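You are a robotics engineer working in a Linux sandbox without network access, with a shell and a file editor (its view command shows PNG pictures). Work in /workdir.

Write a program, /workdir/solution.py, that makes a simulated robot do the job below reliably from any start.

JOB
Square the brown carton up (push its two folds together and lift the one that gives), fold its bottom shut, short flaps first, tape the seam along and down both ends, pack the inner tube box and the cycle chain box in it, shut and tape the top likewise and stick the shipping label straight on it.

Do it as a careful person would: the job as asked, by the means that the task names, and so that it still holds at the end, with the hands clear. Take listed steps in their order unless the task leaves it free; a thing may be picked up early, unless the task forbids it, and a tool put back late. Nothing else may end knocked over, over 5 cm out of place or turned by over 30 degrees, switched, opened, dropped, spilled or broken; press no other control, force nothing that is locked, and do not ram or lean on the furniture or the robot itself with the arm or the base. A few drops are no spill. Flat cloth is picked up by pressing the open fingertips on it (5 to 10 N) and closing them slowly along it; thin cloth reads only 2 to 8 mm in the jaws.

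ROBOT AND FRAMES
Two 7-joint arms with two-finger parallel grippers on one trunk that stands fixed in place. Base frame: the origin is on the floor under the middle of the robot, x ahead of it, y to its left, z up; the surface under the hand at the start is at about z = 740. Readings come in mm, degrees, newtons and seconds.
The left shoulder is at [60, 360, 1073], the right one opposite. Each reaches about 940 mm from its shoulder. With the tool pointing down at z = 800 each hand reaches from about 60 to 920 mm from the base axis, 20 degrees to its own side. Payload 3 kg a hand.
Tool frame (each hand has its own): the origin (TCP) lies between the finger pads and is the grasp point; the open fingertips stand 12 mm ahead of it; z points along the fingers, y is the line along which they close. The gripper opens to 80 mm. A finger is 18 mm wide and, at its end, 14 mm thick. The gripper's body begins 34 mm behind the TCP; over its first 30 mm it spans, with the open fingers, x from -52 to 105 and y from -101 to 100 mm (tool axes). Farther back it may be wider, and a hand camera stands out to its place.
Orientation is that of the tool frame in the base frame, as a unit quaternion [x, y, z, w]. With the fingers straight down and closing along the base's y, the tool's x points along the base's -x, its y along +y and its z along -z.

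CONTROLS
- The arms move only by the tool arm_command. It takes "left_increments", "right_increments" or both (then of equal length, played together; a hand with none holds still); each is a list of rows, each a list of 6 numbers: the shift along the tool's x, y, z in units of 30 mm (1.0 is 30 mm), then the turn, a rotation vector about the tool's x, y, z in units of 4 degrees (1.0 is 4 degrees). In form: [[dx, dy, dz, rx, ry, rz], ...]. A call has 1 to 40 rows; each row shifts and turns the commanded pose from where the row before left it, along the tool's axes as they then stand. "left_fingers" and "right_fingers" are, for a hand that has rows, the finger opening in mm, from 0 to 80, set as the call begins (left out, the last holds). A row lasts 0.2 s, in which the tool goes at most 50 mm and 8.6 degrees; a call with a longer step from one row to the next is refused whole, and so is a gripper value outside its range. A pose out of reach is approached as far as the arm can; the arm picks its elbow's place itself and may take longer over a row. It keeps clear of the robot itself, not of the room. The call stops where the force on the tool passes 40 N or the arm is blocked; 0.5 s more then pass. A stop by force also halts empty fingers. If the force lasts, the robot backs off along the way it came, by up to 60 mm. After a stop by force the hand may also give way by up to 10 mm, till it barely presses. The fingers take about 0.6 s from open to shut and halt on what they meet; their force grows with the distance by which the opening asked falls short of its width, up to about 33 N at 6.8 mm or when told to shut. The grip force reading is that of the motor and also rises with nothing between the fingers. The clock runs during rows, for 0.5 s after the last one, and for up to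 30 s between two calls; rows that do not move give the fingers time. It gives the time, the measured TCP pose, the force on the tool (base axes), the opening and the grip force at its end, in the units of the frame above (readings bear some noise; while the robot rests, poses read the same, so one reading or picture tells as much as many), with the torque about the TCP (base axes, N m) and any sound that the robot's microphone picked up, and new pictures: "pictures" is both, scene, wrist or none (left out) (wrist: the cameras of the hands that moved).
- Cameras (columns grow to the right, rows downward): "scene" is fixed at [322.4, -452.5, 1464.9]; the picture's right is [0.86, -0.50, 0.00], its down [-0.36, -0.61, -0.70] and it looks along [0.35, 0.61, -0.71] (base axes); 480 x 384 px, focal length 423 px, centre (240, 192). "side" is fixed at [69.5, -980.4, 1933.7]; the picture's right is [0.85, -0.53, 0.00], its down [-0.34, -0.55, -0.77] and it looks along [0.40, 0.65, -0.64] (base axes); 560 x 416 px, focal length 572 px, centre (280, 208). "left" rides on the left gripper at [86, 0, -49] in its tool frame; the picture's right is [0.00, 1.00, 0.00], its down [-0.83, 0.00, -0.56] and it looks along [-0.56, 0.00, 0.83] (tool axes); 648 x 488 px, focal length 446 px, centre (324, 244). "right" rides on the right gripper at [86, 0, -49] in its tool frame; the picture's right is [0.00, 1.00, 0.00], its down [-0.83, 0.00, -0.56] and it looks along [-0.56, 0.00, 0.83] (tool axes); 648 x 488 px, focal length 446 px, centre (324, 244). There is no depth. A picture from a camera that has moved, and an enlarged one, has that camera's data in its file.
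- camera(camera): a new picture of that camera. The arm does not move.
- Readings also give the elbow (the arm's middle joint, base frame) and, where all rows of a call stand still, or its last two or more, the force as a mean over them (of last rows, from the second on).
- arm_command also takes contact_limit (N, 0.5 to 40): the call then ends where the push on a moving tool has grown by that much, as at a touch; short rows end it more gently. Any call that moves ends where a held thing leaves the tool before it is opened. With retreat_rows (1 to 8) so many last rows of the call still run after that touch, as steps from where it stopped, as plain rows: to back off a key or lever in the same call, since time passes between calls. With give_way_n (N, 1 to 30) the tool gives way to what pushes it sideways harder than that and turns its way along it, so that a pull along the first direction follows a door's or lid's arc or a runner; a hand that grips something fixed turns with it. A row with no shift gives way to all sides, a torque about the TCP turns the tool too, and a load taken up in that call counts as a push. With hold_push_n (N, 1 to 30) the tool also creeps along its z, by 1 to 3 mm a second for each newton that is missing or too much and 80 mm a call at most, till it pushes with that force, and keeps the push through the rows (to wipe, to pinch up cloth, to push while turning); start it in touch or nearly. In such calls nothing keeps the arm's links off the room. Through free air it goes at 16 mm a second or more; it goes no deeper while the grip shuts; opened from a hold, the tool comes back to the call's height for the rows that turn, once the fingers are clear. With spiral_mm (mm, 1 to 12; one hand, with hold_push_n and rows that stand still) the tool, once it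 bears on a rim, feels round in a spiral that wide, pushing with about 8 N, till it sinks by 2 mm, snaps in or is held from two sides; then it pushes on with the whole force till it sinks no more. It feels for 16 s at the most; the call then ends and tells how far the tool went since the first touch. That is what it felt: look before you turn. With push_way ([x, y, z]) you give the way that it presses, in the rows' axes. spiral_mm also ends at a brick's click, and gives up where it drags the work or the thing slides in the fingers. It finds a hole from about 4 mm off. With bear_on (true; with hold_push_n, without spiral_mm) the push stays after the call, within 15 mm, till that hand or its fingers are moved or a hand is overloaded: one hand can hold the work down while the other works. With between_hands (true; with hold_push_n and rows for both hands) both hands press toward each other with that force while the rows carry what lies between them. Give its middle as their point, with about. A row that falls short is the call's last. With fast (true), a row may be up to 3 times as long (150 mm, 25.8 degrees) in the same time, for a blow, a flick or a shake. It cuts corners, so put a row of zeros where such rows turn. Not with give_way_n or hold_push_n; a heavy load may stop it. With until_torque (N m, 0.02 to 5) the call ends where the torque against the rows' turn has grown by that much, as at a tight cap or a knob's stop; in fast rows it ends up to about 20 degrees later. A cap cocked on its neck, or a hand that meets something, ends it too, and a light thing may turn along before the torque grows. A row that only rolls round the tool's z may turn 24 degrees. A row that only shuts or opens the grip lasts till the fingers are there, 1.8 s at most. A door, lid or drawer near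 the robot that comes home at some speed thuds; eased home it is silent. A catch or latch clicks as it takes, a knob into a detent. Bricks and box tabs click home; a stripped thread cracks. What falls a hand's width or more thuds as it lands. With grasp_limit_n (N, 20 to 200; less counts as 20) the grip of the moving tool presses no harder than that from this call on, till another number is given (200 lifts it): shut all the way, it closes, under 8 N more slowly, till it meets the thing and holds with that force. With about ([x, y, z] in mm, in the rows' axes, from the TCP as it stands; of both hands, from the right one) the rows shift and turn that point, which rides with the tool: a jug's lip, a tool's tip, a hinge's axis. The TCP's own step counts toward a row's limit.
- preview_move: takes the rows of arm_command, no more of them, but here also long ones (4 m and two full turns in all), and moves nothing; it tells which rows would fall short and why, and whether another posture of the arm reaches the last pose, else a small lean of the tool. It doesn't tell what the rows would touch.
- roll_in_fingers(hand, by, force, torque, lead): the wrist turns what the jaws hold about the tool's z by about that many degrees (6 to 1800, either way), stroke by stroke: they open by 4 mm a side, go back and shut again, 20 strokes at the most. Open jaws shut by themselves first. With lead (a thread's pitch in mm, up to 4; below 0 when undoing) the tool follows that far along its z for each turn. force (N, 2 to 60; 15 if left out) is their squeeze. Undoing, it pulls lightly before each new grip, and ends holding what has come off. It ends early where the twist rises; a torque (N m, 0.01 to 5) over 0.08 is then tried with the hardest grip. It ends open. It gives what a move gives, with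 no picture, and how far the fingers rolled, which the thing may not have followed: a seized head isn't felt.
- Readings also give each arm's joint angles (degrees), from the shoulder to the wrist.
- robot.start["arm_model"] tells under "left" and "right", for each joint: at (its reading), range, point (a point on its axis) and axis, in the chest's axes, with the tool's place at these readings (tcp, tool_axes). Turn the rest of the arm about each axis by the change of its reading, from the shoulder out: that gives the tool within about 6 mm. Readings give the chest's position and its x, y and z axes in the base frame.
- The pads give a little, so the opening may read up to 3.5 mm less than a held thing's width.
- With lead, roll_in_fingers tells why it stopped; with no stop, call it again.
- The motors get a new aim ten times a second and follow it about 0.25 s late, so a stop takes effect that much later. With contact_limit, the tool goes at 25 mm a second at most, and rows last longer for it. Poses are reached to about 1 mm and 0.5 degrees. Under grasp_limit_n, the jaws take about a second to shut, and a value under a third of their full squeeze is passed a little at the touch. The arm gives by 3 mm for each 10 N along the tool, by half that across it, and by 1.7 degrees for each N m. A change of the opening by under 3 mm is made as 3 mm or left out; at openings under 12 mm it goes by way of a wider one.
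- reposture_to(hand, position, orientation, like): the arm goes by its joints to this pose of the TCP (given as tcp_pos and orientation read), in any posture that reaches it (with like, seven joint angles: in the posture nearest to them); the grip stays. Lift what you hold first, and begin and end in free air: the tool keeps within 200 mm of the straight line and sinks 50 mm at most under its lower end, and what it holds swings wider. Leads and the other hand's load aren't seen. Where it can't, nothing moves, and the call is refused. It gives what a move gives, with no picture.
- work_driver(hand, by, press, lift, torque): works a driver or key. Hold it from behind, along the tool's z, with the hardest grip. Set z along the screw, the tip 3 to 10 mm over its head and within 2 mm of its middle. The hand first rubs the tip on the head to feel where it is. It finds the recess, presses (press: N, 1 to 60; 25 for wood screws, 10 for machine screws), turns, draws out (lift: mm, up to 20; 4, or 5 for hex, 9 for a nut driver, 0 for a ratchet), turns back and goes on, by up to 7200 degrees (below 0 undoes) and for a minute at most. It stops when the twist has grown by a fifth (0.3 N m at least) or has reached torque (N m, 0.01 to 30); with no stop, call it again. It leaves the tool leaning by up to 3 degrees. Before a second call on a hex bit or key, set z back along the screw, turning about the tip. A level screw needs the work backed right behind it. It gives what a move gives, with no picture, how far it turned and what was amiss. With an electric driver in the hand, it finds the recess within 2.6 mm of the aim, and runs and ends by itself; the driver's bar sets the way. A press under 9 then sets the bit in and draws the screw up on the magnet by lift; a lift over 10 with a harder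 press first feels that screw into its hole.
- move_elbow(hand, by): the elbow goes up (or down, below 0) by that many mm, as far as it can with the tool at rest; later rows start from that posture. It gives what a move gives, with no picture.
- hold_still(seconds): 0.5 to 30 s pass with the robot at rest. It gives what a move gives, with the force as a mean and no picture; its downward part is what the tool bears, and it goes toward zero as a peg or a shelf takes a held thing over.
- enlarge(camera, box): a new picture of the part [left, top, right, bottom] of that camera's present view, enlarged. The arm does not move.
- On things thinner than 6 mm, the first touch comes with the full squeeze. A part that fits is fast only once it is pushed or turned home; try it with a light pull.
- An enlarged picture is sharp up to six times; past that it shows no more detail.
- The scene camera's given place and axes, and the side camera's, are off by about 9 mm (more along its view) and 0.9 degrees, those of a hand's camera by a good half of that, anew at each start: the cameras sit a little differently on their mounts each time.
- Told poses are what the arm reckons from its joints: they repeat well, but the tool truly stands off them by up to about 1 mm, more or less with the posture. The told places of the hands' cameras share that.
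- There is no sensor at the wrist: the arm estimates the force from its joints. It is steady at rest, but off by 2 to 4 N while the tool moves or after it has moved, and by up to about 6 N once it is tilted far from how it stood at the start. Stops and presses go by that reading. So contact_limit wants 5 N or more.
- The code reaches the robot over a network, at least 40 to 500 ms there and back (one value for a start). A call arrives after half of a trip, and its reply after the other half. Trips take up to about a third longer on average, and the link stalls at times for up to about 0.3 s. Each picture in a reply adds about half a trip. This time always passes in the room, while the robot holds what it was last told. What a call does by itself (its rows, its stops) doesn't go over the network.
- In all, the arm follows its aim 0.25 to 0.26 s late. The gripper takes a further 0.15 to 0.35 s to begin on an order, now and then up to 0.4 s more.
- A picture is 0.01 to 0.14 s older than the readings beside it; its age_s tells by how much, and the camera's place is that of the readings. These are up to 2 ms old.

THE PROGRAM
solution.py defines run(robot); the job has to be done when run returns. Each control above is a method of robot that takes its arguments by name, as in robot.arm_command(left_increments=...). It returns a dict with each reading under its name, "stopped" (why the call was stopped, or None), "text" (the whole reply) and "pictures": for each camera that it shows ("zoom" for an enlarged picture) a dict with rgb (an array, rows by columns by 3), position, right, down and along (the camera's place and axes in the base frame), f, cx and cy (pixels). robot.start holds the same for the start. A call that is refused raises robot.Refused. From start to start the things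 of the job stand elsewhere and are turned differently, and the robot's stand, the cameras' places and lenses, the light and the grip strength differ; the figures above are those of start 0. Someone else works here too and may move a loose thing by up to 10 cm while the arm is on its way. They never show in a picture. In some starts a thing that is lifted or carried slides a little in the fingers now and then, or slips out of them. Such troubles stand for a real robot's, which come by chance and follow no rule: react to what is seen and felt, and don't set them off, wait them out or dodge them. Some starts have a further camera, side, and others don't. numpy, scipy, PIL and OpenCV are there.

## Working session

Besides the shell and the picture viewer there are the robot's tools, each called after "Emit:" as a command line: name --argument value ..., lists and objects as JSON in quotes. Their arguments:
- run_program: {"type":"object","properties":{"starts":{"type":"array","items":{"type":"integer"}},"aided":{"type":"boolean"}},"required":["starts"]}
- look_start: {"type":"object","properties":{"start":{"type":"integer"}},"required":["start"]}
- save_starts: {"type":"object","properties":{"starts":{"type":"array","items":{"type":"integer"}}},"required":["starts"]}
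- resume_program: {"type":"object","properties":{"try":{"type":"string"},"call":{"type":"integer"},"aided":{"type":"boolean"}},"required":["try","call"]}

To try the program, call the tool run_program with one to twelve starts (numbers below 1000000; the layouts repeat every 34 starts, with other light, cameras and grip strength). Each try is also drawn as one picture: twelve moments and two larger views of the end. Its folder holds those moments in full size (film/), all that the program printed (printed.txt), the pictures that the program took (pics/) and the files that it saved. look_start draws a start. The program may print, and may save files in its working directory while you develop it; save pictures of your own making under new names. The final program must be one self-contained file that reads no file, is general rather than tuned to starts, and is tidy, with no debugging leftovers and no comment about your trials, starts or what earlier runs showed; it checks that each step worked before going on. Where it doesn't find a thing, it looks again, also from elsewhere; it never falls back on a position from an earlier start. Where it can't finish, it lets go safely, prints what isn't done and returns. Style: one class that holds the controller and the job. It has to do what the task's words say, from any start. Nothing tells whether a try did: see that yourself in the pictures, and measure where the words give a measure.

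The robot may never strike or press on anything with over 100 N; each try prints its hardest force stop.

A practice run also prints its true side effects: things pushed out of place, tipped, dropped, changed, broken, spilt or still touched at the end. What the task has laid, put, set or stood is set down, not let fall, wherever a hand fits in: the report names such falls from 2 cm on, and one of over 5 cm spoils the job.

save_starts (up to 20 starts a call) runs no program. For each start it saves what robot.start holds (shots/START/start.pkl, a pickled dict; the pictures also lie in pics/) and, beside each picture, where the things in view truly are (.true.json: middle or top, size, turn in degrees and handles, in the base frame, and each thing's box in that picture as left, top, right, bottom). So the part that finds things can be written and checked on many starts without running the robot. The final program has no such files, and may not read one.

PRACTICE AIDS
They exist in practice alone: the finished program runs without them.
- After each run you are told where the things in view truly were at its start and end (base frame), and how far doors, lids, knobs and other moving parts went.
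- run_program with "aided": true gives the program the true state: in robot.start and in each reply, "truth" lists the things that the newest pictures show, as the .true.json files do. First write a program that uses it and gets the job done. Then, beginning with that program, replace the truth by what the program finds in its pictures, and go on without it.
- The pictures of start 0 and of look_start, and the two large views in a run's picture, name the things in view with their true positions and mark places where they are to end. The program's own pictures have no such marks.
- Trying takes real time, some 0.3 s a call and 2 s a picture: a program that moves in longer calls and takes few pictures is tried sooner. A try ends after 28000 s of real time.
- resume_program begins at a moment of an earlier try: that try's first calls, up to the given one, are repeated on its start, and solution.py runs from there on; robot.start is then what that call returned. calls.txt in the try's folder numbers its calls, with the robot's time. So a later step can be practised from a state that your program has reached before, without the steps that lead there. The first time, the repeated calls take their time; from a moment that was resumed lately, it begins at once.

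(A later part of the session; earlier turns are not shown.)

```bash
cd /workdir; mkdir -p v tools; cat > tools/summ.py <<'E'
import json,glob,pickle
for s in range(34):
    th={}
    for f in glob.glob(f'shots/{s}/pics/*.true.json'):
        for t in json.load(open(f))['things']: th[t['name']]=t
    st=pickle.load(open(f'shots/{s}/start.pkl','rb'))
    print('==',s,list(st['pictures']),st['left_tcp_pos'],st['right_tcp_pos'],st['chest position'],st['arm_model']['left']['point'][0])
    for n,t in th.items():
        if 'flap' in n or 'wall' in n: continue
        print('   ',n,t.get('centre',t.get('top')),t.get('size'),t.get('yaw'),t.get('tilt'),t.get('foot_top_z'),t.get('handles',''))
E
python3 tools/summ.py
```

```text
== 0 ['scene', 'right', 'left', 'side'] [369.1, 415.3, 1085.2] [568.0, -8.8, 1042.4] [-0.1, -0.1, 1073.1] [60.0, 360.0, 0.0]
    brown carton [603.0, 145.0, 742.0] [220.0, 91.0, 4.0] -92.0 0 [740.0, 743.0] 
    inner tube box [616.0, 391.0, 764.0] [115.0, 52.0, 48.0] 52.0 0 [740.0, 788.0] 
    brown carton inside [564.0, 147.0, 818.0] [208.0, 138.0] -92.0 None None 
    cycle chain box [508.0, 329.0, 756.0] [100.0, 54.0, 32.0] -99.0 0 [740.0, 772.0] 
    shipping label [746.0, 372.0, 815.0] [76.0, 114.0, 0.0] -120.0 0 [814.0, 816.0] 
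    red tape gun [652.0, -233.0, 769.0] [307.0, 125.0, 58.0] 5.0 0 [740.0, 798.0] [[560.0, -258.0, 769.0]]
== 1 ['scene', 'right', 'left', 'side'] [403.6, 422.0, 986.2] [629.5, 22.7, 990.6] [0.2, 0.1, 1072.9] [60.0, 360.0, 0.0]
    brown carton [546.0, 135.0, 742.0] [220.0, 91.0, 4.0] -93.0 0 [740.0, 743.0] 
    inner tube box [513.0, 367.0, 764.0] [115.0, 52.0, 48.0] 94.0 0 [740.0, 788.0] 
    brown carton inside [507.0, 137.0, 818.0] [208.0, 138.0] -93.0 None None 
    cycle chain box [408.0, 386.0, 756.0] [100.0, 54.0, 32.0] -106.0 0 [740.0, 772.0] 
    shipping label [659.0, 435.0, 815.0] [76.0, 114.0, 0.0] -119.0 0 [814.0, 816.0] 
    carton leaflet [879.0, -38.0, 873.0] [420.0, 193.0, 265.0] -82.0 0 [740.0, 1005.0] 
== 2 ['scene', 'right', 'left', 'side'] [402.1, 335.9, 1026.9] [532.6, -52.4, 995.9] [0.1, 0.2, 1072.8] [60.0, 360.0, 0.0]
    brown carton [596.0, 152.0, 742.0] [220.0, 91.0, 4.0] -10.0 0 [740.0, 743.0] 
    inner tube box [665.0, 445.0, 764.0] [115.0, 52.0, 48.0] -110.0 0 [740.0, 788.0] 
    brown carton inside [590.0, 113.0, 818.0] [208.0, 138.0] -10.0 None None 
    cycle chain box [616.0, 331.0, 756.0] [100.0, 54.0, 32.0] 170.0 0 [740.0, 772.0] 
    shipping label [792.0, 434.0, 815.0] [76.0, 114.0, 0.0] -102.0 0 [814.0, 816.0] 
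    red tape gun [652.0, -183.0, 769.0] [307.0, 125.0, 58.0] 5.0 0 [740.0, 798.0] [[560.0, -208.0, 769.0]]
    planet pinion [538.0, -365.0, 745.0] [15.0, 15.0, 10.0] -76.0 0 [740.0, 750.0] 
== 3 ['scene', 'right', 'left', 'side'] [481.6, 471.5, 1044.1] [485.1, 17.2, 1083.8] [-0.0, -0.1, 1072.9] [60.0, 360.0, 0.0]
    brown carton [518.0, 163.0, 742.0] [220.0, 91.0, 4.0] -66.0 0 [740.0, 743.0] 
    inner tube box [551.0, 414.0, 764.0] [115.0, 52.0, 48.0] 27.0 0 [740.0, 788.0] 
    brown carton inside [482.0, 147.0, 818.0] [208.0, 138.0] -66.0 None None 
    cycle chain box [738.0, 280.0, 756.0] [100.0, 54.0, 32.0] -41.0 0 [740.0, 772.0] 
    shipping label [730.0, 456.0, 815.0] [76.0, 114.0, 0.0] -110.0 0 [814.0, 816.0] 
    label feeder [754.0, 447.0, 777.0] [120.0, 118.0, 75.0] -110.0 0 [740.0, 815.0] 
== 4 ['scene', 'right', 'left', 'side'] [325.7, 455.2, 1058.6] [481.3, 54.5, 983.7] [0.0, -0.1, 1072.9] [60.0, 360.0, 0.0]
    brown carton [575.0, 209.0, 742.0] [220.0, 91.0, 4.0] -101.0 0 [740.0, 743.0] 
    inner tube box [580.0, 472.0, 764.0] [115.0, 52.0, 48.0] -32.0 0 [740.0, 788.0] 
    brown carton inside [536.0, 216.0, 818.0] [208.0, 138.0] -101.0 None None 
    cycle chain box [452.0, 431.0, 756.0] [100.0, 54.0, 32.0] -81.0 0 [740.0, 772.0] 
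    shipping label [705.0, 428.0, 815.0] [76.0, 114.0, 0.0] -104.0 0 [814.0, 816.0] 
    red tape gun [602.0, -183.0, 769.0] [307.0, 125.0, 58.0] 5.0 0 [740.0, 798.0] [[510.0, -208.0, 769.0]]
== 5 ['scene', 'right', 'left', 'side'] [427.6, 463.4, 1017.2] [408.4, 35.0, 1051.9] [-0.1, -0.1, 1073.1] [60.0, 360.0, 0.0]
    brown carton [590.0, 165.0, 742.0] [220.0, 91.0, 4.0] -83.0 0 [740.0, 743.0] 
    inner tube box [473.0, 398.0, 764.0] [115.0, 52.0, 48.0] -158.0 0 [740.0, 788.0] 
    brown carton inside [550.0, 160.0, 818.0] [208.0, 138.0] -83.0 None None 
    cycle chain box [445.0, 517.0, 756.0] [100.0, 54.0, 32.0] -148.0 0 [740.0, 772.0] 
    shipping label [708.0, 399.0, 815.0] [76.0, 114.0, 0.0] -94.0 0 [814.0, 816.0] 
    label feeder [734.0, 398.0, 777.0] [120.0, 118.0, 75.0] -94.0 0 [740.0, 815.0] 
    red tape gun [602.0, -183.0, 769.0] [307.0, 125.0, 58.0] 5.0 0 [740.0, 798.0] [[510.0, -208.0, 769.0]]
== 6 ['scene', 'right', 'left', 'side'] [391.1, 390.9, 980.9] [632.5, 18.3, 1011.1] [0.0, 0.0, 1072.9] [60.0, 360.0, 0.0]
    brown carton [660.0, 153.0, 742.0] [220.0, 91.0, 4.0] -81.0 0 [740.0, 743.0] 
    inner tube box [546.0, 392.0, 764.0] [115.0, 52.0, 48.0] 97.0 0 [740.0, 788.0] 
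    brown carton inside [621.0, 147.0, 818.0] [208.0, 138.0] -81.0 None None 
    cycle chain box [461.0, 333.0, 756.0] [100.0, 54.0, 32.0] -80.0 0 [740.0, 772.0] 
    shipping label [677.0, 447.0, 815.0] [76.0, 114.0, 0.0] -89.0 0 [814.0, 816.0] 
== 7 ['scene', 'right', 'left', 'side'] [450.2, 389.2, 1010.8] [653.1, -10.3, 1061.9] [0.0, -0.0, 1073.1] [60.0, 360.0, 0.0]
    brown carton [628.0, 145.0, 742.0] [220.0, 91.0, 4.0] -90.0 0 [740.0, 743.0] 
    inner tube box [625.0, 371.0, 764.0] [115.0, 52.0, 48.0] -66.0 0 [740.0, 788.0] 
    brown carton inside [588.0, 145.0, 818.0] [208.0, 138.0] -90.0 None None 
    cycle chain box [488.0, 420.0, 756.0] [100.0, 54.0, 32.0] -122.0 0 [740.0, 772.0] 
    shipping label [733.0, 385.0, 815.0] [76.0, 114.0, 0.0] -90.0 0 [814.0, 816.0] 
    red tape gun [652.0, -233.0, 769.0] [307.0, 125.0, 58.0] 5.0 0 [740.0, 798.0] [[560.0, -258.0, 769.0]]
== 8 ['scene', 'right', 'left', 'side'] [390.6, 401.5, 1059.0] [407.9, 53.1, 1080.4] [-0.0, 0.1, 1073.0] [60.0, 360.0, 0.0]
    brown carton [505.0, 163.0, 742.0] [220.0, 91.0, 4.0] -56.0 0 [740.0, 743.0] 
    inner tube box [554.0, 388.0, 764.0] [115.0, 52.0, 48.0] -139.0 0 [740.0, 788.0] 
    brown carton inside [473.0, 140.0, 818.0] [208.0, 138.0] -56.0 None None 
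    cycle chain box [394.0, 428.0, 756.0] [100.0, 54.0, 32.0] 60.0 0 [740.0, 772.0] 
    shipping label [689.0, 383.0, 815.0] [76.0, 114.0, 0.0] -112.0 0 [814.0, 816.0] 
    label feeder [714.0, 373.0, 777.0] [120.0, 118.0, 75.0] -112.0 0 [740.0, 815.0] 
== 9 ['scene', 'right', 'left', 'side'] [320.1, 459.6, 1085.3] [406.5, 56.6, 1071.4] [0.1, -0.1, 1073.2] [60.0, 360.0, 0.0]
    brown carton [578.0, 195.0, 742.0] [220.0, 91.0, 4.0] -90.0 0 [740.0, 743.0] 
    inner tube box [561.0, 505.0, 764.0] [115.0, 52.0, 48.0] -116.0 0 [740.0, 788.0] 
    brown carton inside [538.0, 195.0, 818.0] [208.0, 138.0] -90.0 None None 
    cycle chain box [463.0, 425.0, 756.0] [100.0, 54.0, 32.0] -95.0 0 [740.0, 772.0] 
    shipping label [683.0, 435.0, 815.0] [76.0, 114.0, 0.0] -90.0 0 [814.0, 816.0] 
    red tape gun [602.0, -183.0, 769.0] [307.0, 125.0, 58.0] 5.0 0 [740.0, 798.0] [[510.0, -208.0, 769.0]]
== 10 ['scene', 'right', 'left', 'side'] [477.6, 428.5, 1021.2] [406.4, -56.7, 1066.8] [-0.1, 0.1, 1072.9] [60.0, 360.0, 0.0]
    brown carton [709.0, 106.0, 742.0] [220.0, 91.0, 4.0] -153.0 0 [740.0, 743.0] 
    inner tube box [597.0, 392.0, 764.0] [115.0, 52.0, 48.0] -89.0 0 [740.0, 788.0] 
    brown carton inside [691.0, 141.0, 818.0] [208.0, 138.0] -153.0 None None 
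    cycle chain box [523.0, 360.0, 756.0] [100.0, 54.0, 32.0] -93.0 0 [740.0, 772.0] 
    shipping label [715.0, 393.0, 815.0] [76.0, 114.0, 0.0] -63.0 0 [814.0, 816.0] 
    label feeder [738.0, 405.0, 777.0] [120.0, 118.0, 75.0] -63.0 0 [740.0, 815.0] 
    red tape gun [652.0, -233.0, 769.0] [307.0, 125.0, 58.0] 5.0 0 [740.0, 798.0] [[560.0, -258.0, 769.0]]
== 11 ['scene', 'right', 'left', 'side'] [427.3, 404.4, 1006.7] [516.9, -61.9, 1009.5] [0.2, 0.2, 1073.1] [60.0, 360.0, 0.0]
    brown carton [624.0, 133.0, 742.0] [220.0, 91.0, 4.0] -64.0 0 [740.0, 743.0] 
    inner tube box [681.0, 406.0, 764.0] [115.0, 52.0, 48.0] -9.0 0 [740.0, 788.0] 
    brown carton inside [589.0, 115.0, 818.0] [208.0, 138.0] -64.0 None None 
    cycle chain box [548.0, 413.0, 756.0] [100.0, 54.0, 32.0] 89.0 0 [740.0, 772.0] 
    shipping label [800.0, 463.0, 815.0] [76.0, 114.0, 0.0] -94.0 0 [814.0, 816.0] 
    red tape gun [702.0, -183.0, 769.0] [307.0, 125.0, 58.0] 5.0 0 [740.0, 798.0] [[610.0, -208.0, 769.0]]
    hub cone [688.0, -365.0, 747.0] [25.0, 25.0, 14.0] -90.0 0 [740.0, 754.0] 
== 12 ['scene', 'right', 'left', 'side'] [512.5, 113.6, 1084.7] [565.1, -394.3, 1056.7] [0.1, -0.0, 1073.0] [60.0, 360.0, 0.0]
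    inner tube box [813.0, -100.0, 764.0] [115.0, 52.0, 48.0] -138.0 0 [740.0, 788.0] 
    brown carton inside [653.0, -232.0, 818.0] [208.0, 138.0] -147.0 None None 
    cycle chain box [762.0, -1.0, 756.0] [100.0, 54.0, 32.0] 73.0 0 [740.0, 772.0] 
    shipping label [925.0, -204.0, 815.0] [76.0, 114.0, 0.0] -116.0 0 [814.0, 816.0] 
    red tape gun [437.0, -555.0, 769.0] [307.0, 125.0, 58.0] -40.0 0 [740.0, 798.0] [[355.0, -508.0, 769.0]]
== 13 ['scene', 'right', 'left', 'side'] [530.7, 400.2, 985.8] [594.0, -33.9, 1003.8] [-0.1, -0.0, 1073.0] [60.0, 360.0, 0.0]
    brown carton [605.0, 111.0, 742.0] [220.0, 91.0, 4.0] -46.0 0 [740.0, 743.0] 
    inner tube box [634.0, 355.0, 764.0] [115.0, 52.0, 48.0] -136.0 0 [740.0, 788.0] 
    brown carton inside [576.0, 84.0, 818.0] [208.0, 138.0] -46.0 None None 
    cycle chain box [502.0, 346.0, 756.0] [100.0, 54.0, 32.0] 102.0 0 [740.0, 772.0] 
    shipping label [766.0, 390.0, 815.0] [76.0, 114.0, 0.0] -92.0 0 [814.0, 816.0] 
    red tape gun [652.0, -233.0, 769.0] [307.0, 125.0, 58.0] 5.0 0 [740.0, 798.0] [[560.0, -258.0, 769.0]]
    label feeder [792.0, 389.0, 777.0] [120.0, 118.0, 75.0] -92.0 0 [740.0, 815.0] 
== 14 ['scene', 'right', 'left', 'side'] [569.7, 144.6, 985.6] [413.8, -312.7, 1059.2] [-0.1, -0.0, 1073.0] [60.0, 360.0, 0.0]
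    inner tube box [840.0, -84.0, 764.0] [115.0, 52.0, 48.0] -131.0 0 [740.0, 788.0] 
    brown carton inside [708.0, -246.0, 818.0] [208.0, 138.0] -125.0 None None 
    cycle chain box [769.0, -27.0, 756.0] [100.0, 54.0, 32.0] -140.0 0 [740.0, 772.0] 
    shipping label [932.0, -176.0, 815.0] [76.0, 114.0, 0.0] -135.0 0 [814.0, 816.0] 
    red tape gun [437.0, -555.0, 769.0] [307.0, 125.0, 58.0] -40.0 0 [740.0, 798.0] [[355.0, -508.0, 769.0]]
== 15 ['scene', 'right', 'left', 'side'] [421.5, 522.9, 979.3] [483.0, 48.8, 1029.4] [0.1, -0.0, 1073.0] [60.0, 360.0, 0.0]
    brown carton [499.0, 219.0, 742.0] [220.0, 91.0, 4.0] -71.0 0 [740.0, 743.0] 
    inner tube box [568.0, 430.0, 764.0] [115.0, 52.0, 48.0] -170.0 0 [740.0, 788.0] 
    brown carton inside [461.0, 207.0, 818.0] [208.0, 138.0] -71.0 None None 
    cycle chain box [458.0, 432.0, 756.0] [100.0, 54.0, 32.0] -87.0 0 [740.0, 772.0] 
    shipping label [594.0, 546.0, 815.0] [76.0, 114.0, 0.0] -93.0 0 [814.0, 816.0] 
    label feeder [620.0, 544.0, 777.0] [120.0, 118.0, 75.0] -93.0 0 [740.0, 815.0] 
    red tape gun [602.0, -133.0, 769.0] [307.0, 125.0, 58.0] 5.0 0 [740.0, 798.0] [[510.0, -158.0, 769.0]]
== 16 ['scene', 'right', 'left', 'side'] [347.9, 452.9, 1074.4] [407.0, 56.0, 1068.1] [-0.1, -0.0, 1072.9] [60.0, 360.0, 0.0]
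    brown carton [639.0, 203.0, 742.0] [220.0, 91.0, 4.0] -124.0 0 [740.0, 743.0] 
    inner tube box [582.0, 518.0, 764.0] [115.0, 52.0, 48.0] -105.0 0 [740.0, 788.0] 
    brown carton inside [606.0, 224.0, 818.0] [208.0, 138.0] -124.0 None None 
    cycle chain box [457.0, 494.0, 756.0] [100.0, 54.0, 32.0] 115.0 0 [740.0, 772.0] 
    shipping label [683.0, 435.0, 815.0] [76.0, 114.0, 0.0] -90.0 0 [814.0, 816.0] 
    red tape gun [602.0, -183.0, 769.0] [307.0, 125.0, 58.0] 5.0 0 [740.0, 798.0] [[510.0, -208.0, 769.0]]
== 17 ['scene', 'right', 'left', 'side'] [274.5, 399.6, 1060.0] [666.7, -13.8, 982.6] [0.1, 0.1, 1073.0] [60.0, 360.0, 0.0]
    brown carton [591.0, 168.0, 742.0] [220.0, 91.0, 4.0] -86.0 0 [740.0, 743.0] 
    inner tube box [437.0, 460.0, 764.0] [115.0, 52.0, 48.0] 1.0 0 [740.0, 788.0] 
    brown carton inside [551.0, 165.0, 818.0] [208.0, 138.0] -86.0 None None 
    cycle chain box [408.0, 349.0, 756.0] [100.0, 54.0, 32.0] -47.0 0 [740.0, 772.0] 
    shipping label [564.0, 443.0, 815.0] [76.0, 114.0, 0.0] -84.0 0 [814.0, 816.0] 
    red tape gun [552.0, -233.0, 769.0] [307.0, 125.0, 58.0] 5.0 0 [740.0, 798.0] [[460.0, -258.0, 769.0]]
    carton leaflet [904.0, 144.0, 873.0] [420.0, 193.0, 265.0] -96.0 0 [740.0, 1005.0] 
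== 18 ['scene', 'right', 'left', 'side'] [406.7, 333.9, 1018.1] [563.4, 1.3, 978.2] [-0.1, 0.1, 1072.9] [60.0, 360.0, 0.0]
    brown carton [614.0, 124.0, 742.0] [220.0, 91.0, 4.0] -87.0 0 [740.0, 743.0] 
    inner tube box [635.0, 370.0, 764.0] [115.0, 52.0, 48.0] 174.0 0 [740.0, 788.0] 
    brown carton inside [574.0, 122.0, 818.0] [208.0, 138.0] -87.0 None None 
    cycle chain box [488.0, 465.0, 756.0] [100.0, 54.0, 32.0] -65.0 0 [740.0, 772.0] 
    shipping label [773.0, 378.0, 815.0] [76.0, 114.0, 0.0] -78.0 0 [814.0, 816.0] 
== 19 ['scene', 'right', 'left', 'side'] [378.0, 403.7, 1024.4] [529.8, 12.5, 1030.1] [0.0, 0.0, 1073.1] [60.0, 360.0, 0.0]
    brown carton [578.0, 195.0, 742.0] [220.0, 91.0, 4.0] -90.0 0 [740.0, 743.0] 
    inner tube box [575.0, 374.0, 764.0] [115.0, 52.0, 48.0] -10.0 0 [740.0, 788.0] 
    brown carton inside [538.0, 195.0, 818.0] [208.0, 138.0] -90.0 None None 
    cycle chain box [483.0, 513.0, 756.0] [100.0, 54.0, 32.0] -170.0 0 [740.0, 772.0] 
    shipping label [683.0, 435.0, 815.0] [76.0, 114.0, 0.0] -90.0 0 [814.0, 816.0] 
    red tape gun [602.0, -183.0, 769.0] [307.0, 125.0, 58.0] 5.0 0 [740.0, 798.0] [[510.0, -208.0, 769.0]]
    label feeder [709.0, 435.0, 777.0] [120.0, 118.0, 75.0] -90.0 0 [740.0, 815.0] 
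== 20 ['scene', 'right', 'left', 'side'] [380.3, 411.2, 1023.7] [542.4, 0.5, 1073.1] [-0.1, -0.1, 1073.1] [60.0, 360.0, 0.0]
    brown carton [609.0, 109.0, 742.0] [220.0, 91.0, 4.0] -83.0 0 [740.0, 743.0] 
    inner tube box [694.0, 325.0, 764.0] [115.0, 52.0, 48.0] 107.0 0 [740.0, 788.0] 
    brown carton inside [570.0, 105.0, 818.0] [208.0, 138.0] -83.0 None None 
    cycle chain box [669.0, 443.0, 756.0] [100.0, 54.0, 32.0] 164.0 0 [740.0, 772.0] 
    shipping label [819.0, 414.0, 815.0] [76.0, 114.0, 0.0] -116.0 0 [814.0, 816.0] 
    red tape gun [702.0, -233.0, 769.0] [307.0, 125.0, 58.0] 5.0 0 [740.0, 798.0] [[610.0, -258.0, 769.0]]
== 21 ['scene', 'right', 'left', 'side'] [337.6, 450.5, 1050.5] [477.5, 88.0, 1067.7] [0.0, 0.1, 1072.9] [60.0, 360.0, 0.0]
    brown carton [537.0, 171.0, 742.0] [220.0, 91.0, 4.0] -75.0 0 [740.0, 743.0] 
    inner tube box [528.0, 417.0, 764.0] [115.0, 52.0, 48.0] 94.0 0 [740.0, 788.0] 
    brown carton inside [499.0, 161.0, 818.0] [208.0, 138.0] -75.0 None None 
    cycle chain box [425.0, 420.0, 756.0] [100.0, 54.0, 32.0] -98.0 0 [740.0, 772.0] 
    shipping label [631.0, 433.0, 815.0] [76.0, 114.0, 0.0] -75.0 0 [814.0, 816.0] 
    red tape gun [552.0, -183.0, 769.0] [307.0, 125.0, 58.0] 5.0 0 [740.0, 798.0] [[460.0, -208.0, 769.0]]
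== 22 ['scene', 'right', 'left', 'side'] [424.8, 345.1, 1068.0] [482.9, -46.5, 1031.3] [0.1, 0.0, 1073.1] [60.0, 360.0, 0.0]
    brown carton [698.0, 140.0, 742.0] [220.0, 91.0, 4.0] -93.0 0 [740.0, 743.0] 
    inner tube box [675.0, 319.0, 764.0] [115.0, 52.0, 48.0] -164.0 0 [740.0, 788.0] 
    brown carton inside [658.0, 142.0, 818.0] [208.0, 138.0] -93.0 None None 
    cycle chain box [551.0, 395.0, 756.0] [100.0, 54.0, 32.0] -94.0 0 [740.0, 772.0] 
    shipping label [823.0, 363.0, 815.0] [76.0, 114.0, 0.0] -69.0 0 [814.0, 816.0] 
    red tape gun [702.0, -233.0, 769.0] [307.0, 125.0, 58.0] 5.0 0 [740.0, 798.0] [[610.0, -258.0, 769.0]]
== 23 ['scene', 'right', 'left', 'side'] [528.8, 417.2, 1044.2] [599.6, 35.8, 1050.9] [-0.1, -0.0, 1073.1] [60.0, 360.0, 0.0]
    brown carton [628.0, 145.0, 742.0] [220.0, 91.0, 4.0] -90.0 0 [740.0, 743.0] 
    inner tube box [645.0, 334.0, 764.0] [115.0, 52.0, 48.0] 100.0 0 [740.0, 788.0] 
    brown carton inside [588.0, 145.0, 818.0] [208.0, 138.0] -90.0 None None 
    cycle chain box [490.0, 351.0, 756.0] [100.0, 54.0, 32.0] -120.0 0 [740.0, 772.0] 
    shipping label [733.0, 385.0, 815.0] [76.0, 114.0, 0.0] -90.0 0 [814.0, 816.0] 
== 24 ['scene', 'right', 'left', 'side'] [525.0, -12.3, 983.0] [419.1, -373.2, 1014.4] [-0.2, -0.2, 1073.0] [60.0, 360.0, 0.0]
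    brown carton [588.0, -319.0, 742.0] [220.0, 91.0, 4.0] -58.0 0 [740.0, 743.0] 
    inner tube box [739.0, -170.0, 764.0] [115.0, 52.0, 48.0] -140.0 0 [740.0, 788.0] 
    brown carton inside [554.0, -340.0, 818.0] [208.0, 138.0] -58.0 None None 
    cycle chain box [738.0, -43.0, 756.0] [100.0, 54.0, 32.0] 21.0 0 [740.0, 772.0] 
    shipping label [821.0, -228.0, 815.0] [76.0, 114.0, 0.0] -141.0 0 [814.0, 816.0] 
    red tape gun [367.0, -625.0, 769.0] [307.0, 125.0, 58.0] -40.0 0 [740.0, 798.0] [[284.0, -579.0, 769.0]]
    label feeder [838.0, -248.0, 777.0] [120.0, 118.0, 75.0] -141.0 0 [740.0, 815.0] 
== 25 ['scene', 'right', 'left', 'side'] [365.9, 472.6, 1085.2] [533.3, 87.8, 1005.1] [0.1, -0.1, 1072.9] [60.0, 360.0, 0.0]
    brown carton [401.0, 177.0, 742.0] [220.0, 91.0, 4.0] -82.0 0 [740.0, 743.0] 
    inner tube box [438.0, 481.0, 764.0] [115.0, 52.0, 48.0] 105.0 0 [740.0, 788.0] 
    brown carton inside [362.0, 171.0, 818.0] [208.0, 138.0] -82.0 None None 
    cycle chain box [388.0, 363.0, 756.0] [100.0, 54.0, 32.0] 4.0 0 [740.0, 772.0] 
    shipping label [632.0, 455.0, 815.0] [76.0, 114.0, 0.0] -89.0 0 [814.0, 816.0] 
    carton leaflet [807.0, 11.0, 873.0] [420.0, 193.0, 265.0] -95.0 0 [740.0, 1005.0] 
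    red tape gun [502.0, -183.0, 769.0] [307.0, 125.0, 58.0] 5.0 0 [740.0, 798.0] [[410.0, -208.0, 769.0]]
    label feeder [658.0, 455.0, 777.0] [120.0, 118.0, 75.0] -89.0 0 [740.0, 815.0] 
== 26 ['scene', 'right', 'left', 'side'] [381.0, 397.7, 1001.2] [534.0, 39.3, 1025.8] [-0.0, 0.0, 1073.1] [60.0, 360.0, 0.0]
    brown carton [568.0, 232.0, 742.0] [220.0, 91.0, 4.0] -74.0 0 [740.0, 743.0] 
    inner tube box [628.0, 479.0, 764.0] [115.0, 52.0, 48.0] 124.0 0 [740.0, 788.0] 
    brown carton inside [530.0, 221.0, 818.0] [208.0, 138.0] -74.0 None None 
    cycle chain box [477.0, 424.0, 756.0] [100.0, 54.0, 32.0] 95.0 0 [740.0, 772.0] 
    shipping label [736.0, 394.0, 815.0] [76.0, 114.0, 0.0] -91.0 0 [814.0, 816.0] 
    red tape gun [602.0, -183.0, 769.0] [307.0, 125.0, 58.0] 5.0 0 [740.0, 798.0] [[510.0, -208.0, 769.0]]
    carton leaflet [929.0, 56.0, 873.0] [420.0, 193.0, 265.0] -93.0 0 [740.0, 1005.0] 
    label feeder [762.0, 393.0, 777.0] [120.0, 118.0, 75.0] -91.0 0 [740.0, 815.0] 
== 27 ['scene', 'right', 'left', 'side'] [480.7, 64.8, 1007.7] [515.3, -447.8, 982.8] [0.1, -0.1, 1073.0] [60.0, 360.0, 0.0]
    inner tube box [775.0, -56.0, 764.0] [115.0, 52.0, 48.0] -166.0 0 [740.0, 788.0] 
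    brown carton inside [640.0, -344.0, 818.0] [208.0, 138.0] -127.0 None None 
    cycle chain box [641.0, -112.0, 756.0] [100.0, 54.0, 32.0] 58.0 0 [740.0, 772.0] 
    shipping label [841.0, -168.0, 815.0] [76.0, 114.0, 0.0] -136.0 0 [814.0, 816.0] 
    red tape gun [367.0, -625.0, 769.0] [307.0, 125.0, 58.0] -40.0 0 [740.0, 798.0] [[284.0, -579.0, 769.0]]
    carton leaflet [796.0, -650.0, 873.0] [420.0, 193.0, 265.0] -142.0 0 [740.0, 1005.0] 
== 28 ['scene', 'right', 'left', 'side'] [490.9, 457.6, 1036.2] [481.8, -56.7, 1046.1] [-0.2, 0.1, 1073.1] [60.0, 360.0, 0.0]
    brown carton [736.0, 147.0, 742.0] [220.0, 91.0, 4.0] -105.0 0 [740.0, 743.0] 
    inner tube box [535.0, 336.0, 764.0] [115.0, 52.0, 48.0] 94.0 0 [740.0, 788.0] 
    brown carton inside [697.0, 157.0, 818.0] [208.0, 138.0] -105.0 None None 
    cycle chain box [522.0, 199.0, 756.0] [100.0, 54.0, 32.0] 101.0 0 [740.0, 772.0] 
    shipping label [735.0, 430.0, 815.0] [76.0, 114.0, 0.0] -117.0 0 [814.0, 816.0] 
    red tape gun [652.0, -183.0, 769.0] [307.0, 125.0, 58.0] 5.0 0 [740.0, 798.0] [[560.0, -208.0, 769.0]]
    label feeder [758.0, 418.0, 777.0] [120.0, 118.0, 75.0] -117.0 0 [740.0, 815.0] 
    planet pinion [538.0, -365.0, 745.0] [15.0, 15.0, 10.0] -76.0 0 [740.0, 750.0] 
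== 29 ['scene', 'right', 'left', 'side'] [330.2, 507.4, 1074.2] [476.9, -350.2, 995.4] [0.2, 0.0, 1073.0] [60.0, 360.0, 0.0]
    inner tube box [734.0, -48.0, 764.0] [115.0, 52.0, 48.0] 123.0 0 [740.0, 788.0] 
    brown carton inside [597.0, -268.0, 818.0] [208.0, 138.0] -105.0 None None 
    cycle chain box [819.0, 34.0, 756.0] [100.0, 54.0, 32.0] -7.0 0 [740.0, 772.0] 
    shipping label [826.0, -128.0, 815.0] [76.0, 114.0, 0.0] -130.0 0 [814.0, 816.0] 
    red tape gun [438.0, -555.0, 769.0] [307.0, 125.0, 58.0] -40.0 0 [740.0, 798.0] [[355.0, -508.0, 769.0]]
    hub cone [299.0, -674.0, 747.0] [25.0, 25.0, 14.0] -135.0 0 [740.0, 754.0] 
== 30 ['scene', 'right', 'left', 'side'] [394.5, 397.5, 977.6] [609.4, 21.9, 987.2] [-0.1, 0.1, 1073.1] [60.0, 360.0, 0.0]
    brown carton [385.0, 107.0, 742.0] [220.0, 91.0, 4.0] -17.0 0 [740.0, 743.0] 
    inner tube box [439.0, 306.0, 764.0] [115.0, 52.0, 48.0] -70.0 0 [740.0, 788.0] 
    brown carton inside [374.0, 70.0, 818.0] [208.0, 138.0] -17.0 None None 
    cycle chain box [299.0, 311.0, 756.0] [100.0, 54.0, 32.0] 38.0 0 [740.0, 772.0] 
    shipping label [539.0, 393.0, 815.0] [76.0, 114.0, 0.0] -92.0 0 [814.0, 816.0] 
    carton leaflet [783.0, 69.0, 873.0] [420.0, 193.0, 265.0] -93.0 0 [740.0, 1005.0] 
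    label feeder [565.0, 392.0, 777.0] [120.0, 118.0, 75.0] -92.0 0 [740.0, 815.0] 
    red tape gun [452.0, -233.0, 769.0] [307.0, 125.0, 58.0] 5.0 0 [740.0, 798.0] [[360.0, -258.0, 769.0]]
== 31 ['scene', 'right', 'left', 'side'] [399.0, 432.8, 1056.6] [648.1, -17.6, 1013.4] [-0.1, -0.0, 1072.9] [60.0, 360.0, 0.0]
    brown carton [571.0, 148.0, 742.0] [220.0, 91.0, 4.0] -124.0 0 [740.0, 743.0] 
    inner tube box [556.0, 364.0, 764.0] [115.0, 52.0, 48.0] 81.0 0 [740.0, 788.0] 
    brown carton inside [538.0, 170.0, 818.0] [208.0, 138.0] -124.0 None None 
    cycle chain box [431.0, 392.0, 756.0] [100.0, 54.0, 32.0] 80.0 0 [740.0, 772.0] 
    shipping label [661.0, 419.0, 815.0] [76.0, 114.0, 0.0] -85.0 0 [814.0, 816.0] 
    carton leaflet [844.0, 106.0, 873.0] [420.0, 193.0, 265.0] -76.0 0 [740.0, 1005.0] 
    red tape gun [552.0, -233.0, 769.0] [307.0, 125.0, 58.0] 5.0 0 [740.0, 798.0] [[460.0, -258.0, 769.0]]
== 32 ['scene', 'right', 'left', 'side'] [422.3, 409.1, 1027.3] [485.2, -5.9, 1084.6] [0.2, -0.2, 1073.2] [60.0, 360.0, 0.0]
    brown carton [673.0, 117.0, 742.0] [220.0, 91.0, 4.0] -99.0 0 [740.0, 743.0] 
    inner tube box [667.0, 395.0, 764.0] [115.0, 52.0, 48.0] -140.0 0 [740.0, 788.0] 
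    brown carton inside [634.0, 123.0, 818.0] [208.0, 138.0] -99.0 None None 
    cycle chain box [559.0, 425.0, 756.0] [100.0, 54.0, 32.0] -83.0 0 [740.0, 772.0] 
    shipping label [803.0, 425.0, 815.0] [76.0, 114.0, 0.0] -116.0 0 [814.0, 816.0] 
== 33 ['scene', 'right', 'left', 'side'] [415.6, 463.6, 1003.2] [696.8, -24.4, 986.8] [0.1, 0.1, 1073.1] [60.0, 360.0, 0.0]
    brown carton [719.0, 218.0, 742.0] [220.0, 91.0, 4.0] -83.0 0 [740.0, 743.0] 
    inner tube box [614.0, 410.0, 764.0] [115.0, 52.0, 48.0] 92.0 0 [740.0, 788.0] 
    brown carton inside [680.0, 213.0, 818.0] [208.0, 138.0] -83.0 None None 
    cycle chain box [491.0, 400.0, 756.0] [100.0, 54.0, 32.0] 58.0 0 [740.0, 772.0] 
    shipping label [712.0, 504.0, 815.0] [76.0, 114.0, 0.0] -90.0 0 [814.0, 816.0] 
    red tape gun [652.0, -183.0, 769.0] [307.0, 125.0, 58.0] 5.0 0 [740.0, 798.0] [[560.0, -208.0, 769.0]]
```

```bash
cd /workdir; cat > tools/mont.py <<'E'
import pickle,sys,numpy as np
from PIL import Image,ImageDraw
cam=sys.argv[1]; ids=list(map(int,sys.argv[3:]))
ims=[]
for s in ids:
    st=pickle.load(open(f'shots/{s}/start.pkl','rb'))
    im=Image.fromarray(st['pictures'][cam]['rgb']); ImageDraw.Draw(im).text((5,5),str(s),fill=(255,255,0)); ims.append(im)
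w,h=ims[0].size; n=4 if w<600 else 3
M=Image.new('RGB',(w*n,h*((len(ims)+n-1)//n)))
for i,im in enumerate(ims): M.paste(im,(w*(i%n),h*(i//n)))
M.save(sys.argv[2])
E
python3 tools/mont.py scene v/m1.png 0 1 2 3 4 5 6 7 8 9 10 11;python3 tools/mont.py side v/m2.png 0 1 2 3 4 5 6 7 8 9 10 11
```

```text
(no output)
```

View /workdir/v/m1.png

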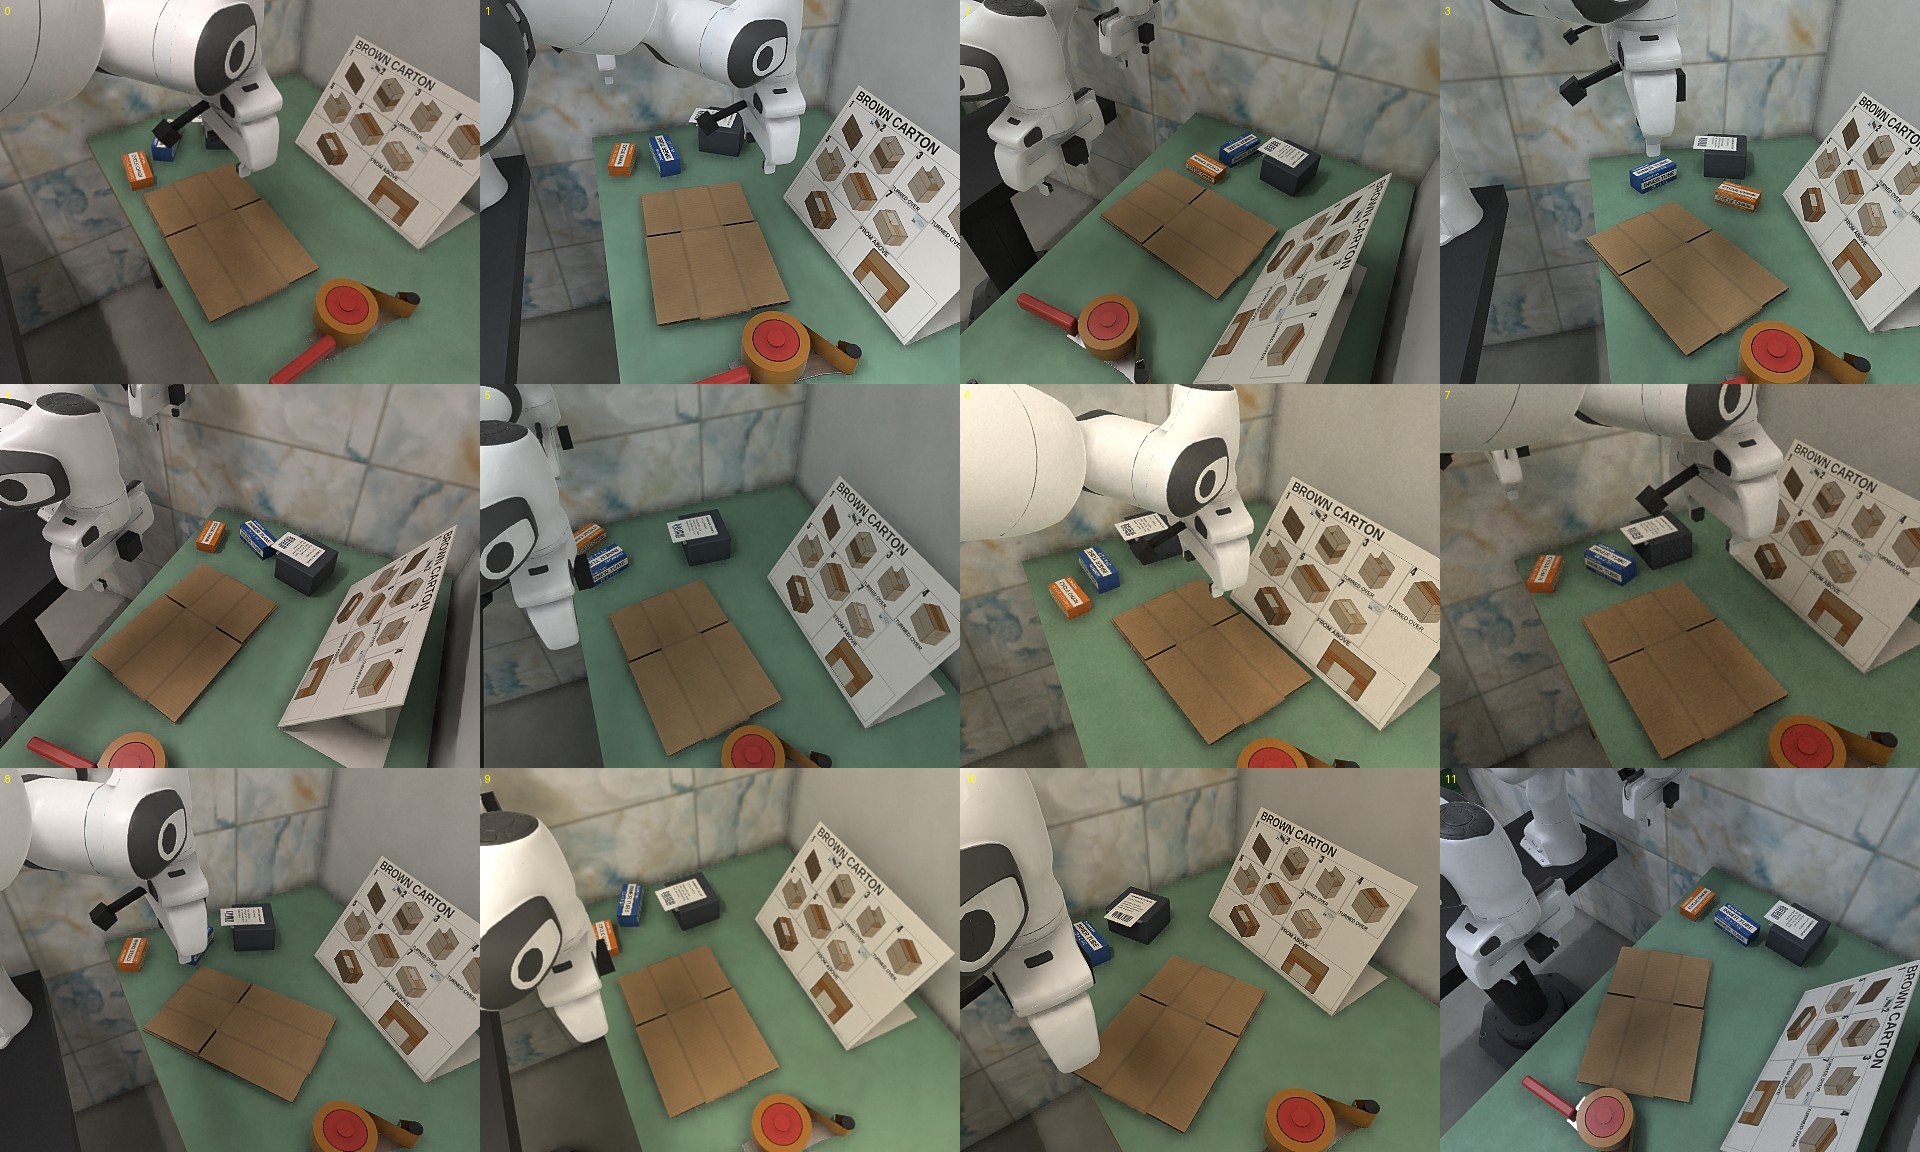

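View /workdir/v/m2.png

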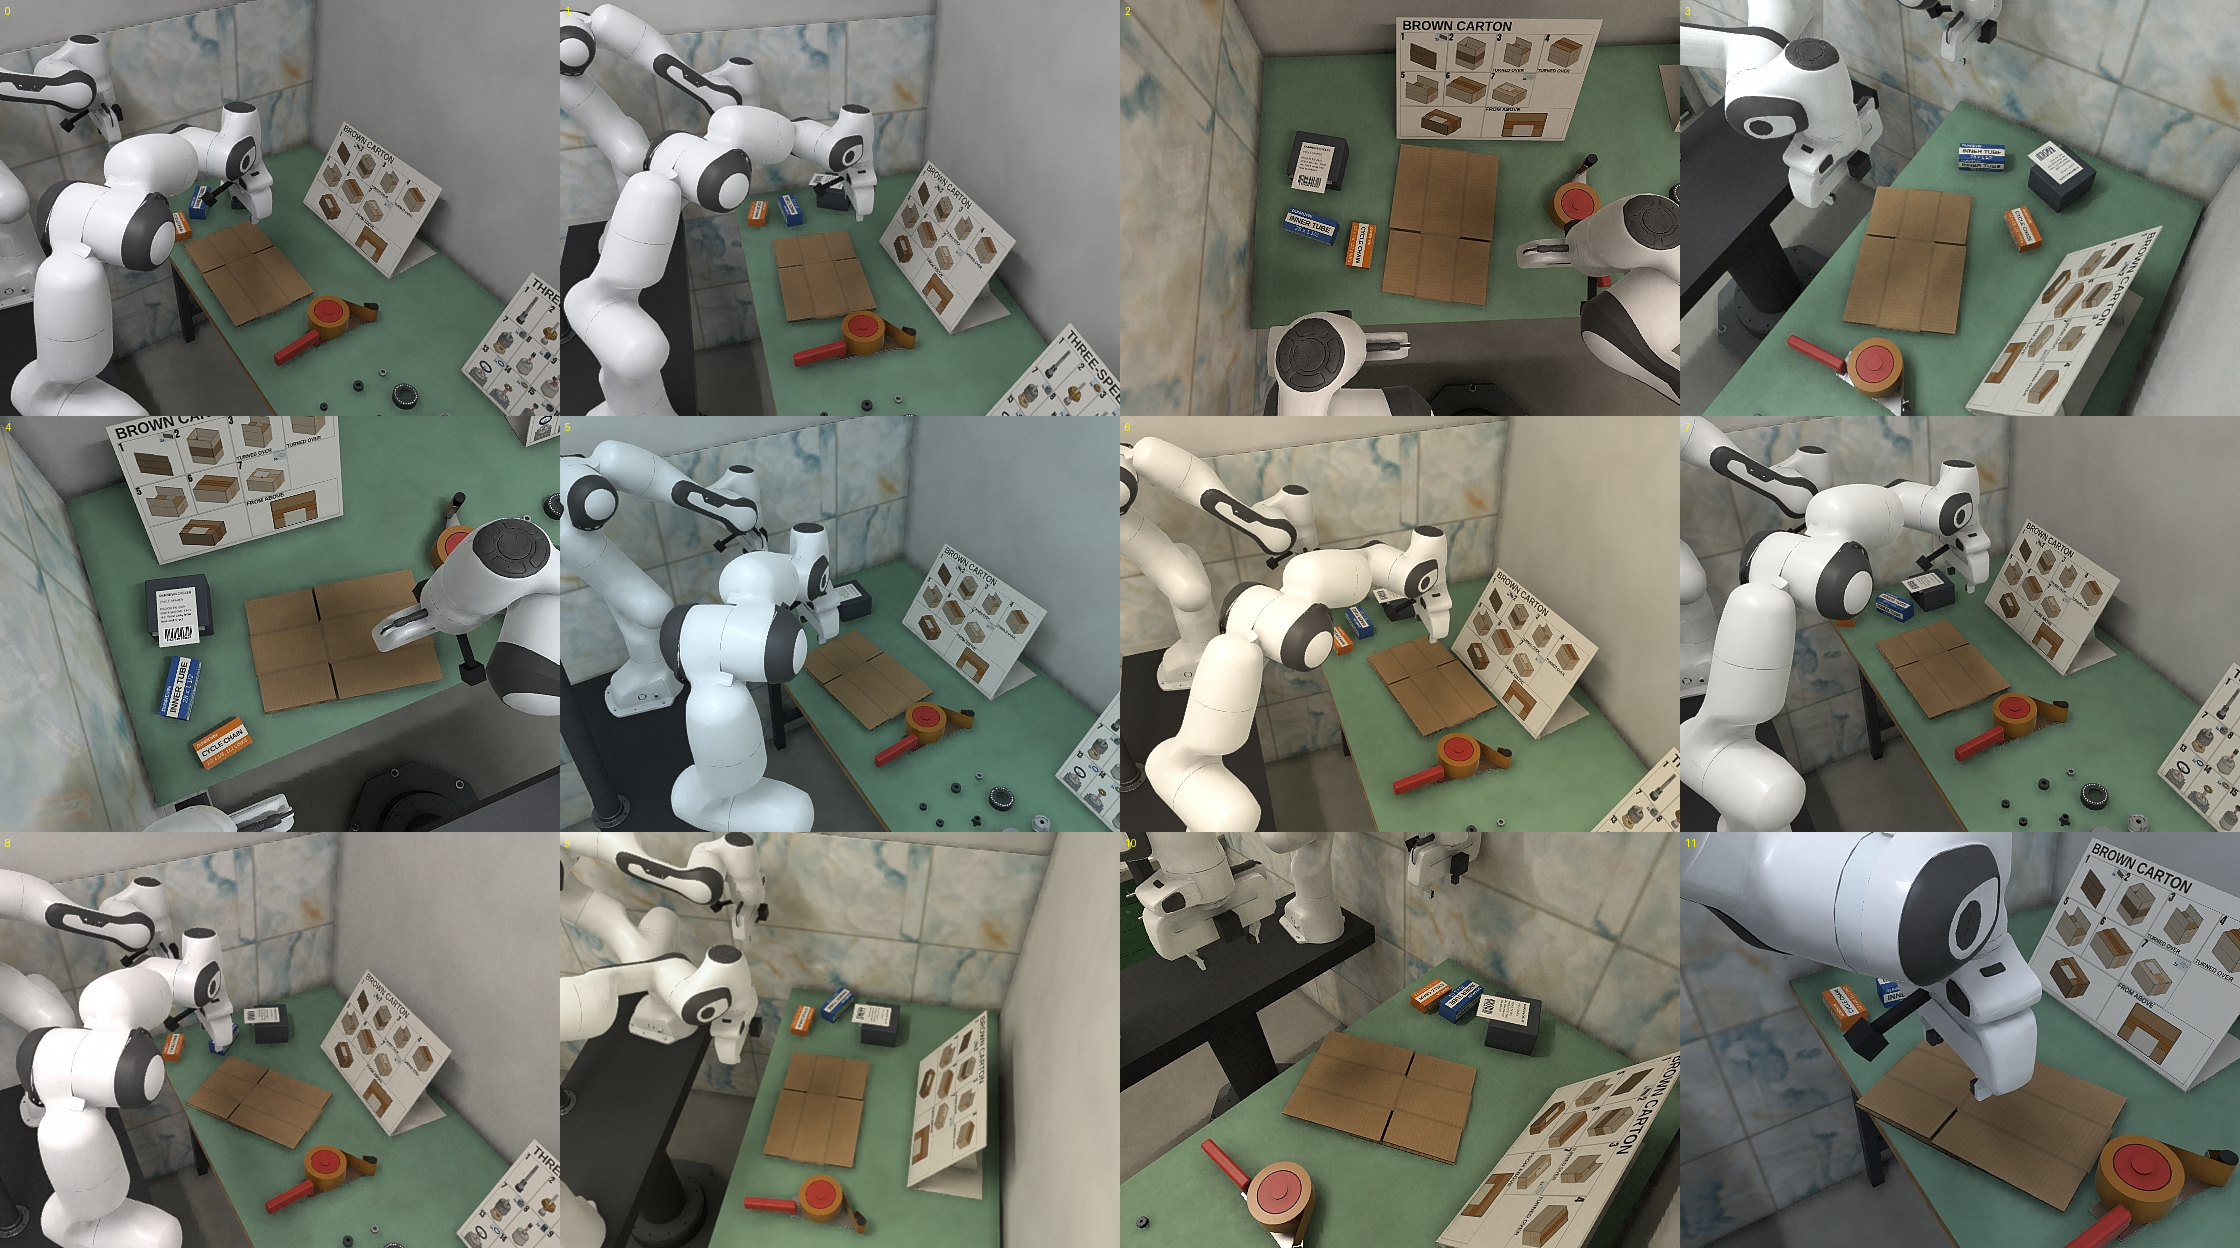

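```bash
cd /workdir; cat > lib0.py <<'E'
import numpy as np, cv2, pickle
from scipy.spatial.transform import Rotation as Rot
from PIL import Image
np.set_printoptions(precision=1, suppress=True, linewidth=160)
def A(*a): return np.array(a if len(a)>1 else a[0],float)
def unit(v): v=A(v); return v/np.linalg.norm(v)
def frame(z,y=None,x=None):
    z=unit(z)
    if y is not None:
        y=unit(A(y)-z*(z@A(y))); x=np.cross(y,z)
    else:
        x=unit(A(x)-z*(z@A(x))); y=np.cross(z,x)
    return np.column_stack([x,y,z])
def rot(ax,deg): return Rot.from_rotvec(unit(ax)*np.radians(deg)).as_matrix()
class B:
    def __init__(s,robot):
        s.r=robot; s.last=robot.start; s.n=0
    def pose(s,h):
        return A(s.last[h+'_tcp_pos']),Rot.from_quat(s.last[h+'_orientation']).as_matrix()
    def rows(s,h,way,step=40,turn=7):
        p,R=s.pose(h); out=[]
        for q,Q in way:
            q=A(q); Q=R if Q is None else Q
            w=Rot.from_matrix(R.T@Q).as_rotvec()
            n=max(1,int(np.ceil(max(np.linalg.norm(q-p)/step,np.degrees(np.linalg.norm(w))/turn))))
            for i in range(n):
                Ri=R@Rot.from_rotvec(w*i/n).as_matrix()
                out.append(list(Ri.T@(q-p)/n/30)+list(np.degrees(w)/n/4))
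            p,R=q,Q
        return [[float(x) for x in r] for r in out]
    def go(s,left=None,right=None,step=40,turn=7,**kw):
        rows={h:s.rows(h,w,step,turn) for h,w in (('left',left),('right',right)) if w is not None}
        n=max(map(len,rows.values()))
        for h in rows: rows[h]+=[[0]*6]*(n-len(rows[h]))
        for i in range(0,n,40):
            s.last=s.r.arm_command(**{h+'_increments':rows[h][i:i+40] for h in rows},**kw)
            if s.last['stopped']: print('STOP',s.last['stopped']); break
        s.show(rows)
        return s.last
    def show(s,hs=('left','right')):
        for h in hs: print('  t%.1f'%s.last['clock'],h,s.last[h+'_tcp_pos'],'F',s.last[h+'_contact_force'],'o',s.last[h+'_opening'],'j',s.last[h+'_joint angles'])
    def look(s,h,eye,at,up=(0,0,1)):
        al=unit(A(at)-A(eye)); right=unit(np.cross(al,A(up))); down=np.cross(al,right)
        C=np.column_stack([right,down,al]); T=np.column_stack([[0,1,0],[-.8278,0,-.5611],[-.5611,0,.8278]])
        R=C@T.T
        return A(eye)-R@A(86,0,-49),R
E
cat lib0.py > solution.py; cat >> solution.py <<'E'
def run(robot):
    b=B(robot)
    D=frame((0,0,-1),y=(0,1,0))
    r=b.go(right=[((560,0,1080),rot((0,1,0),-25)@D)],pictures='wrist'); print(r['text']); print([k for k in r])
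    r=robot.enlarge(camera='right',box=[100,100,548,440]); print(r['text'])
    b.go(right=[((640,-233,1000),rot((0,1,0),20)@D)],pictures='wrist')
    b.go(right=[((740,-233,900),rot((0,1,0),30)@D)],pictures='wrist')
    b.go(left=[((660,380,920),rot((0,1,0),-10)@D)],pictures='both')
E
```

```text
(no output)
```

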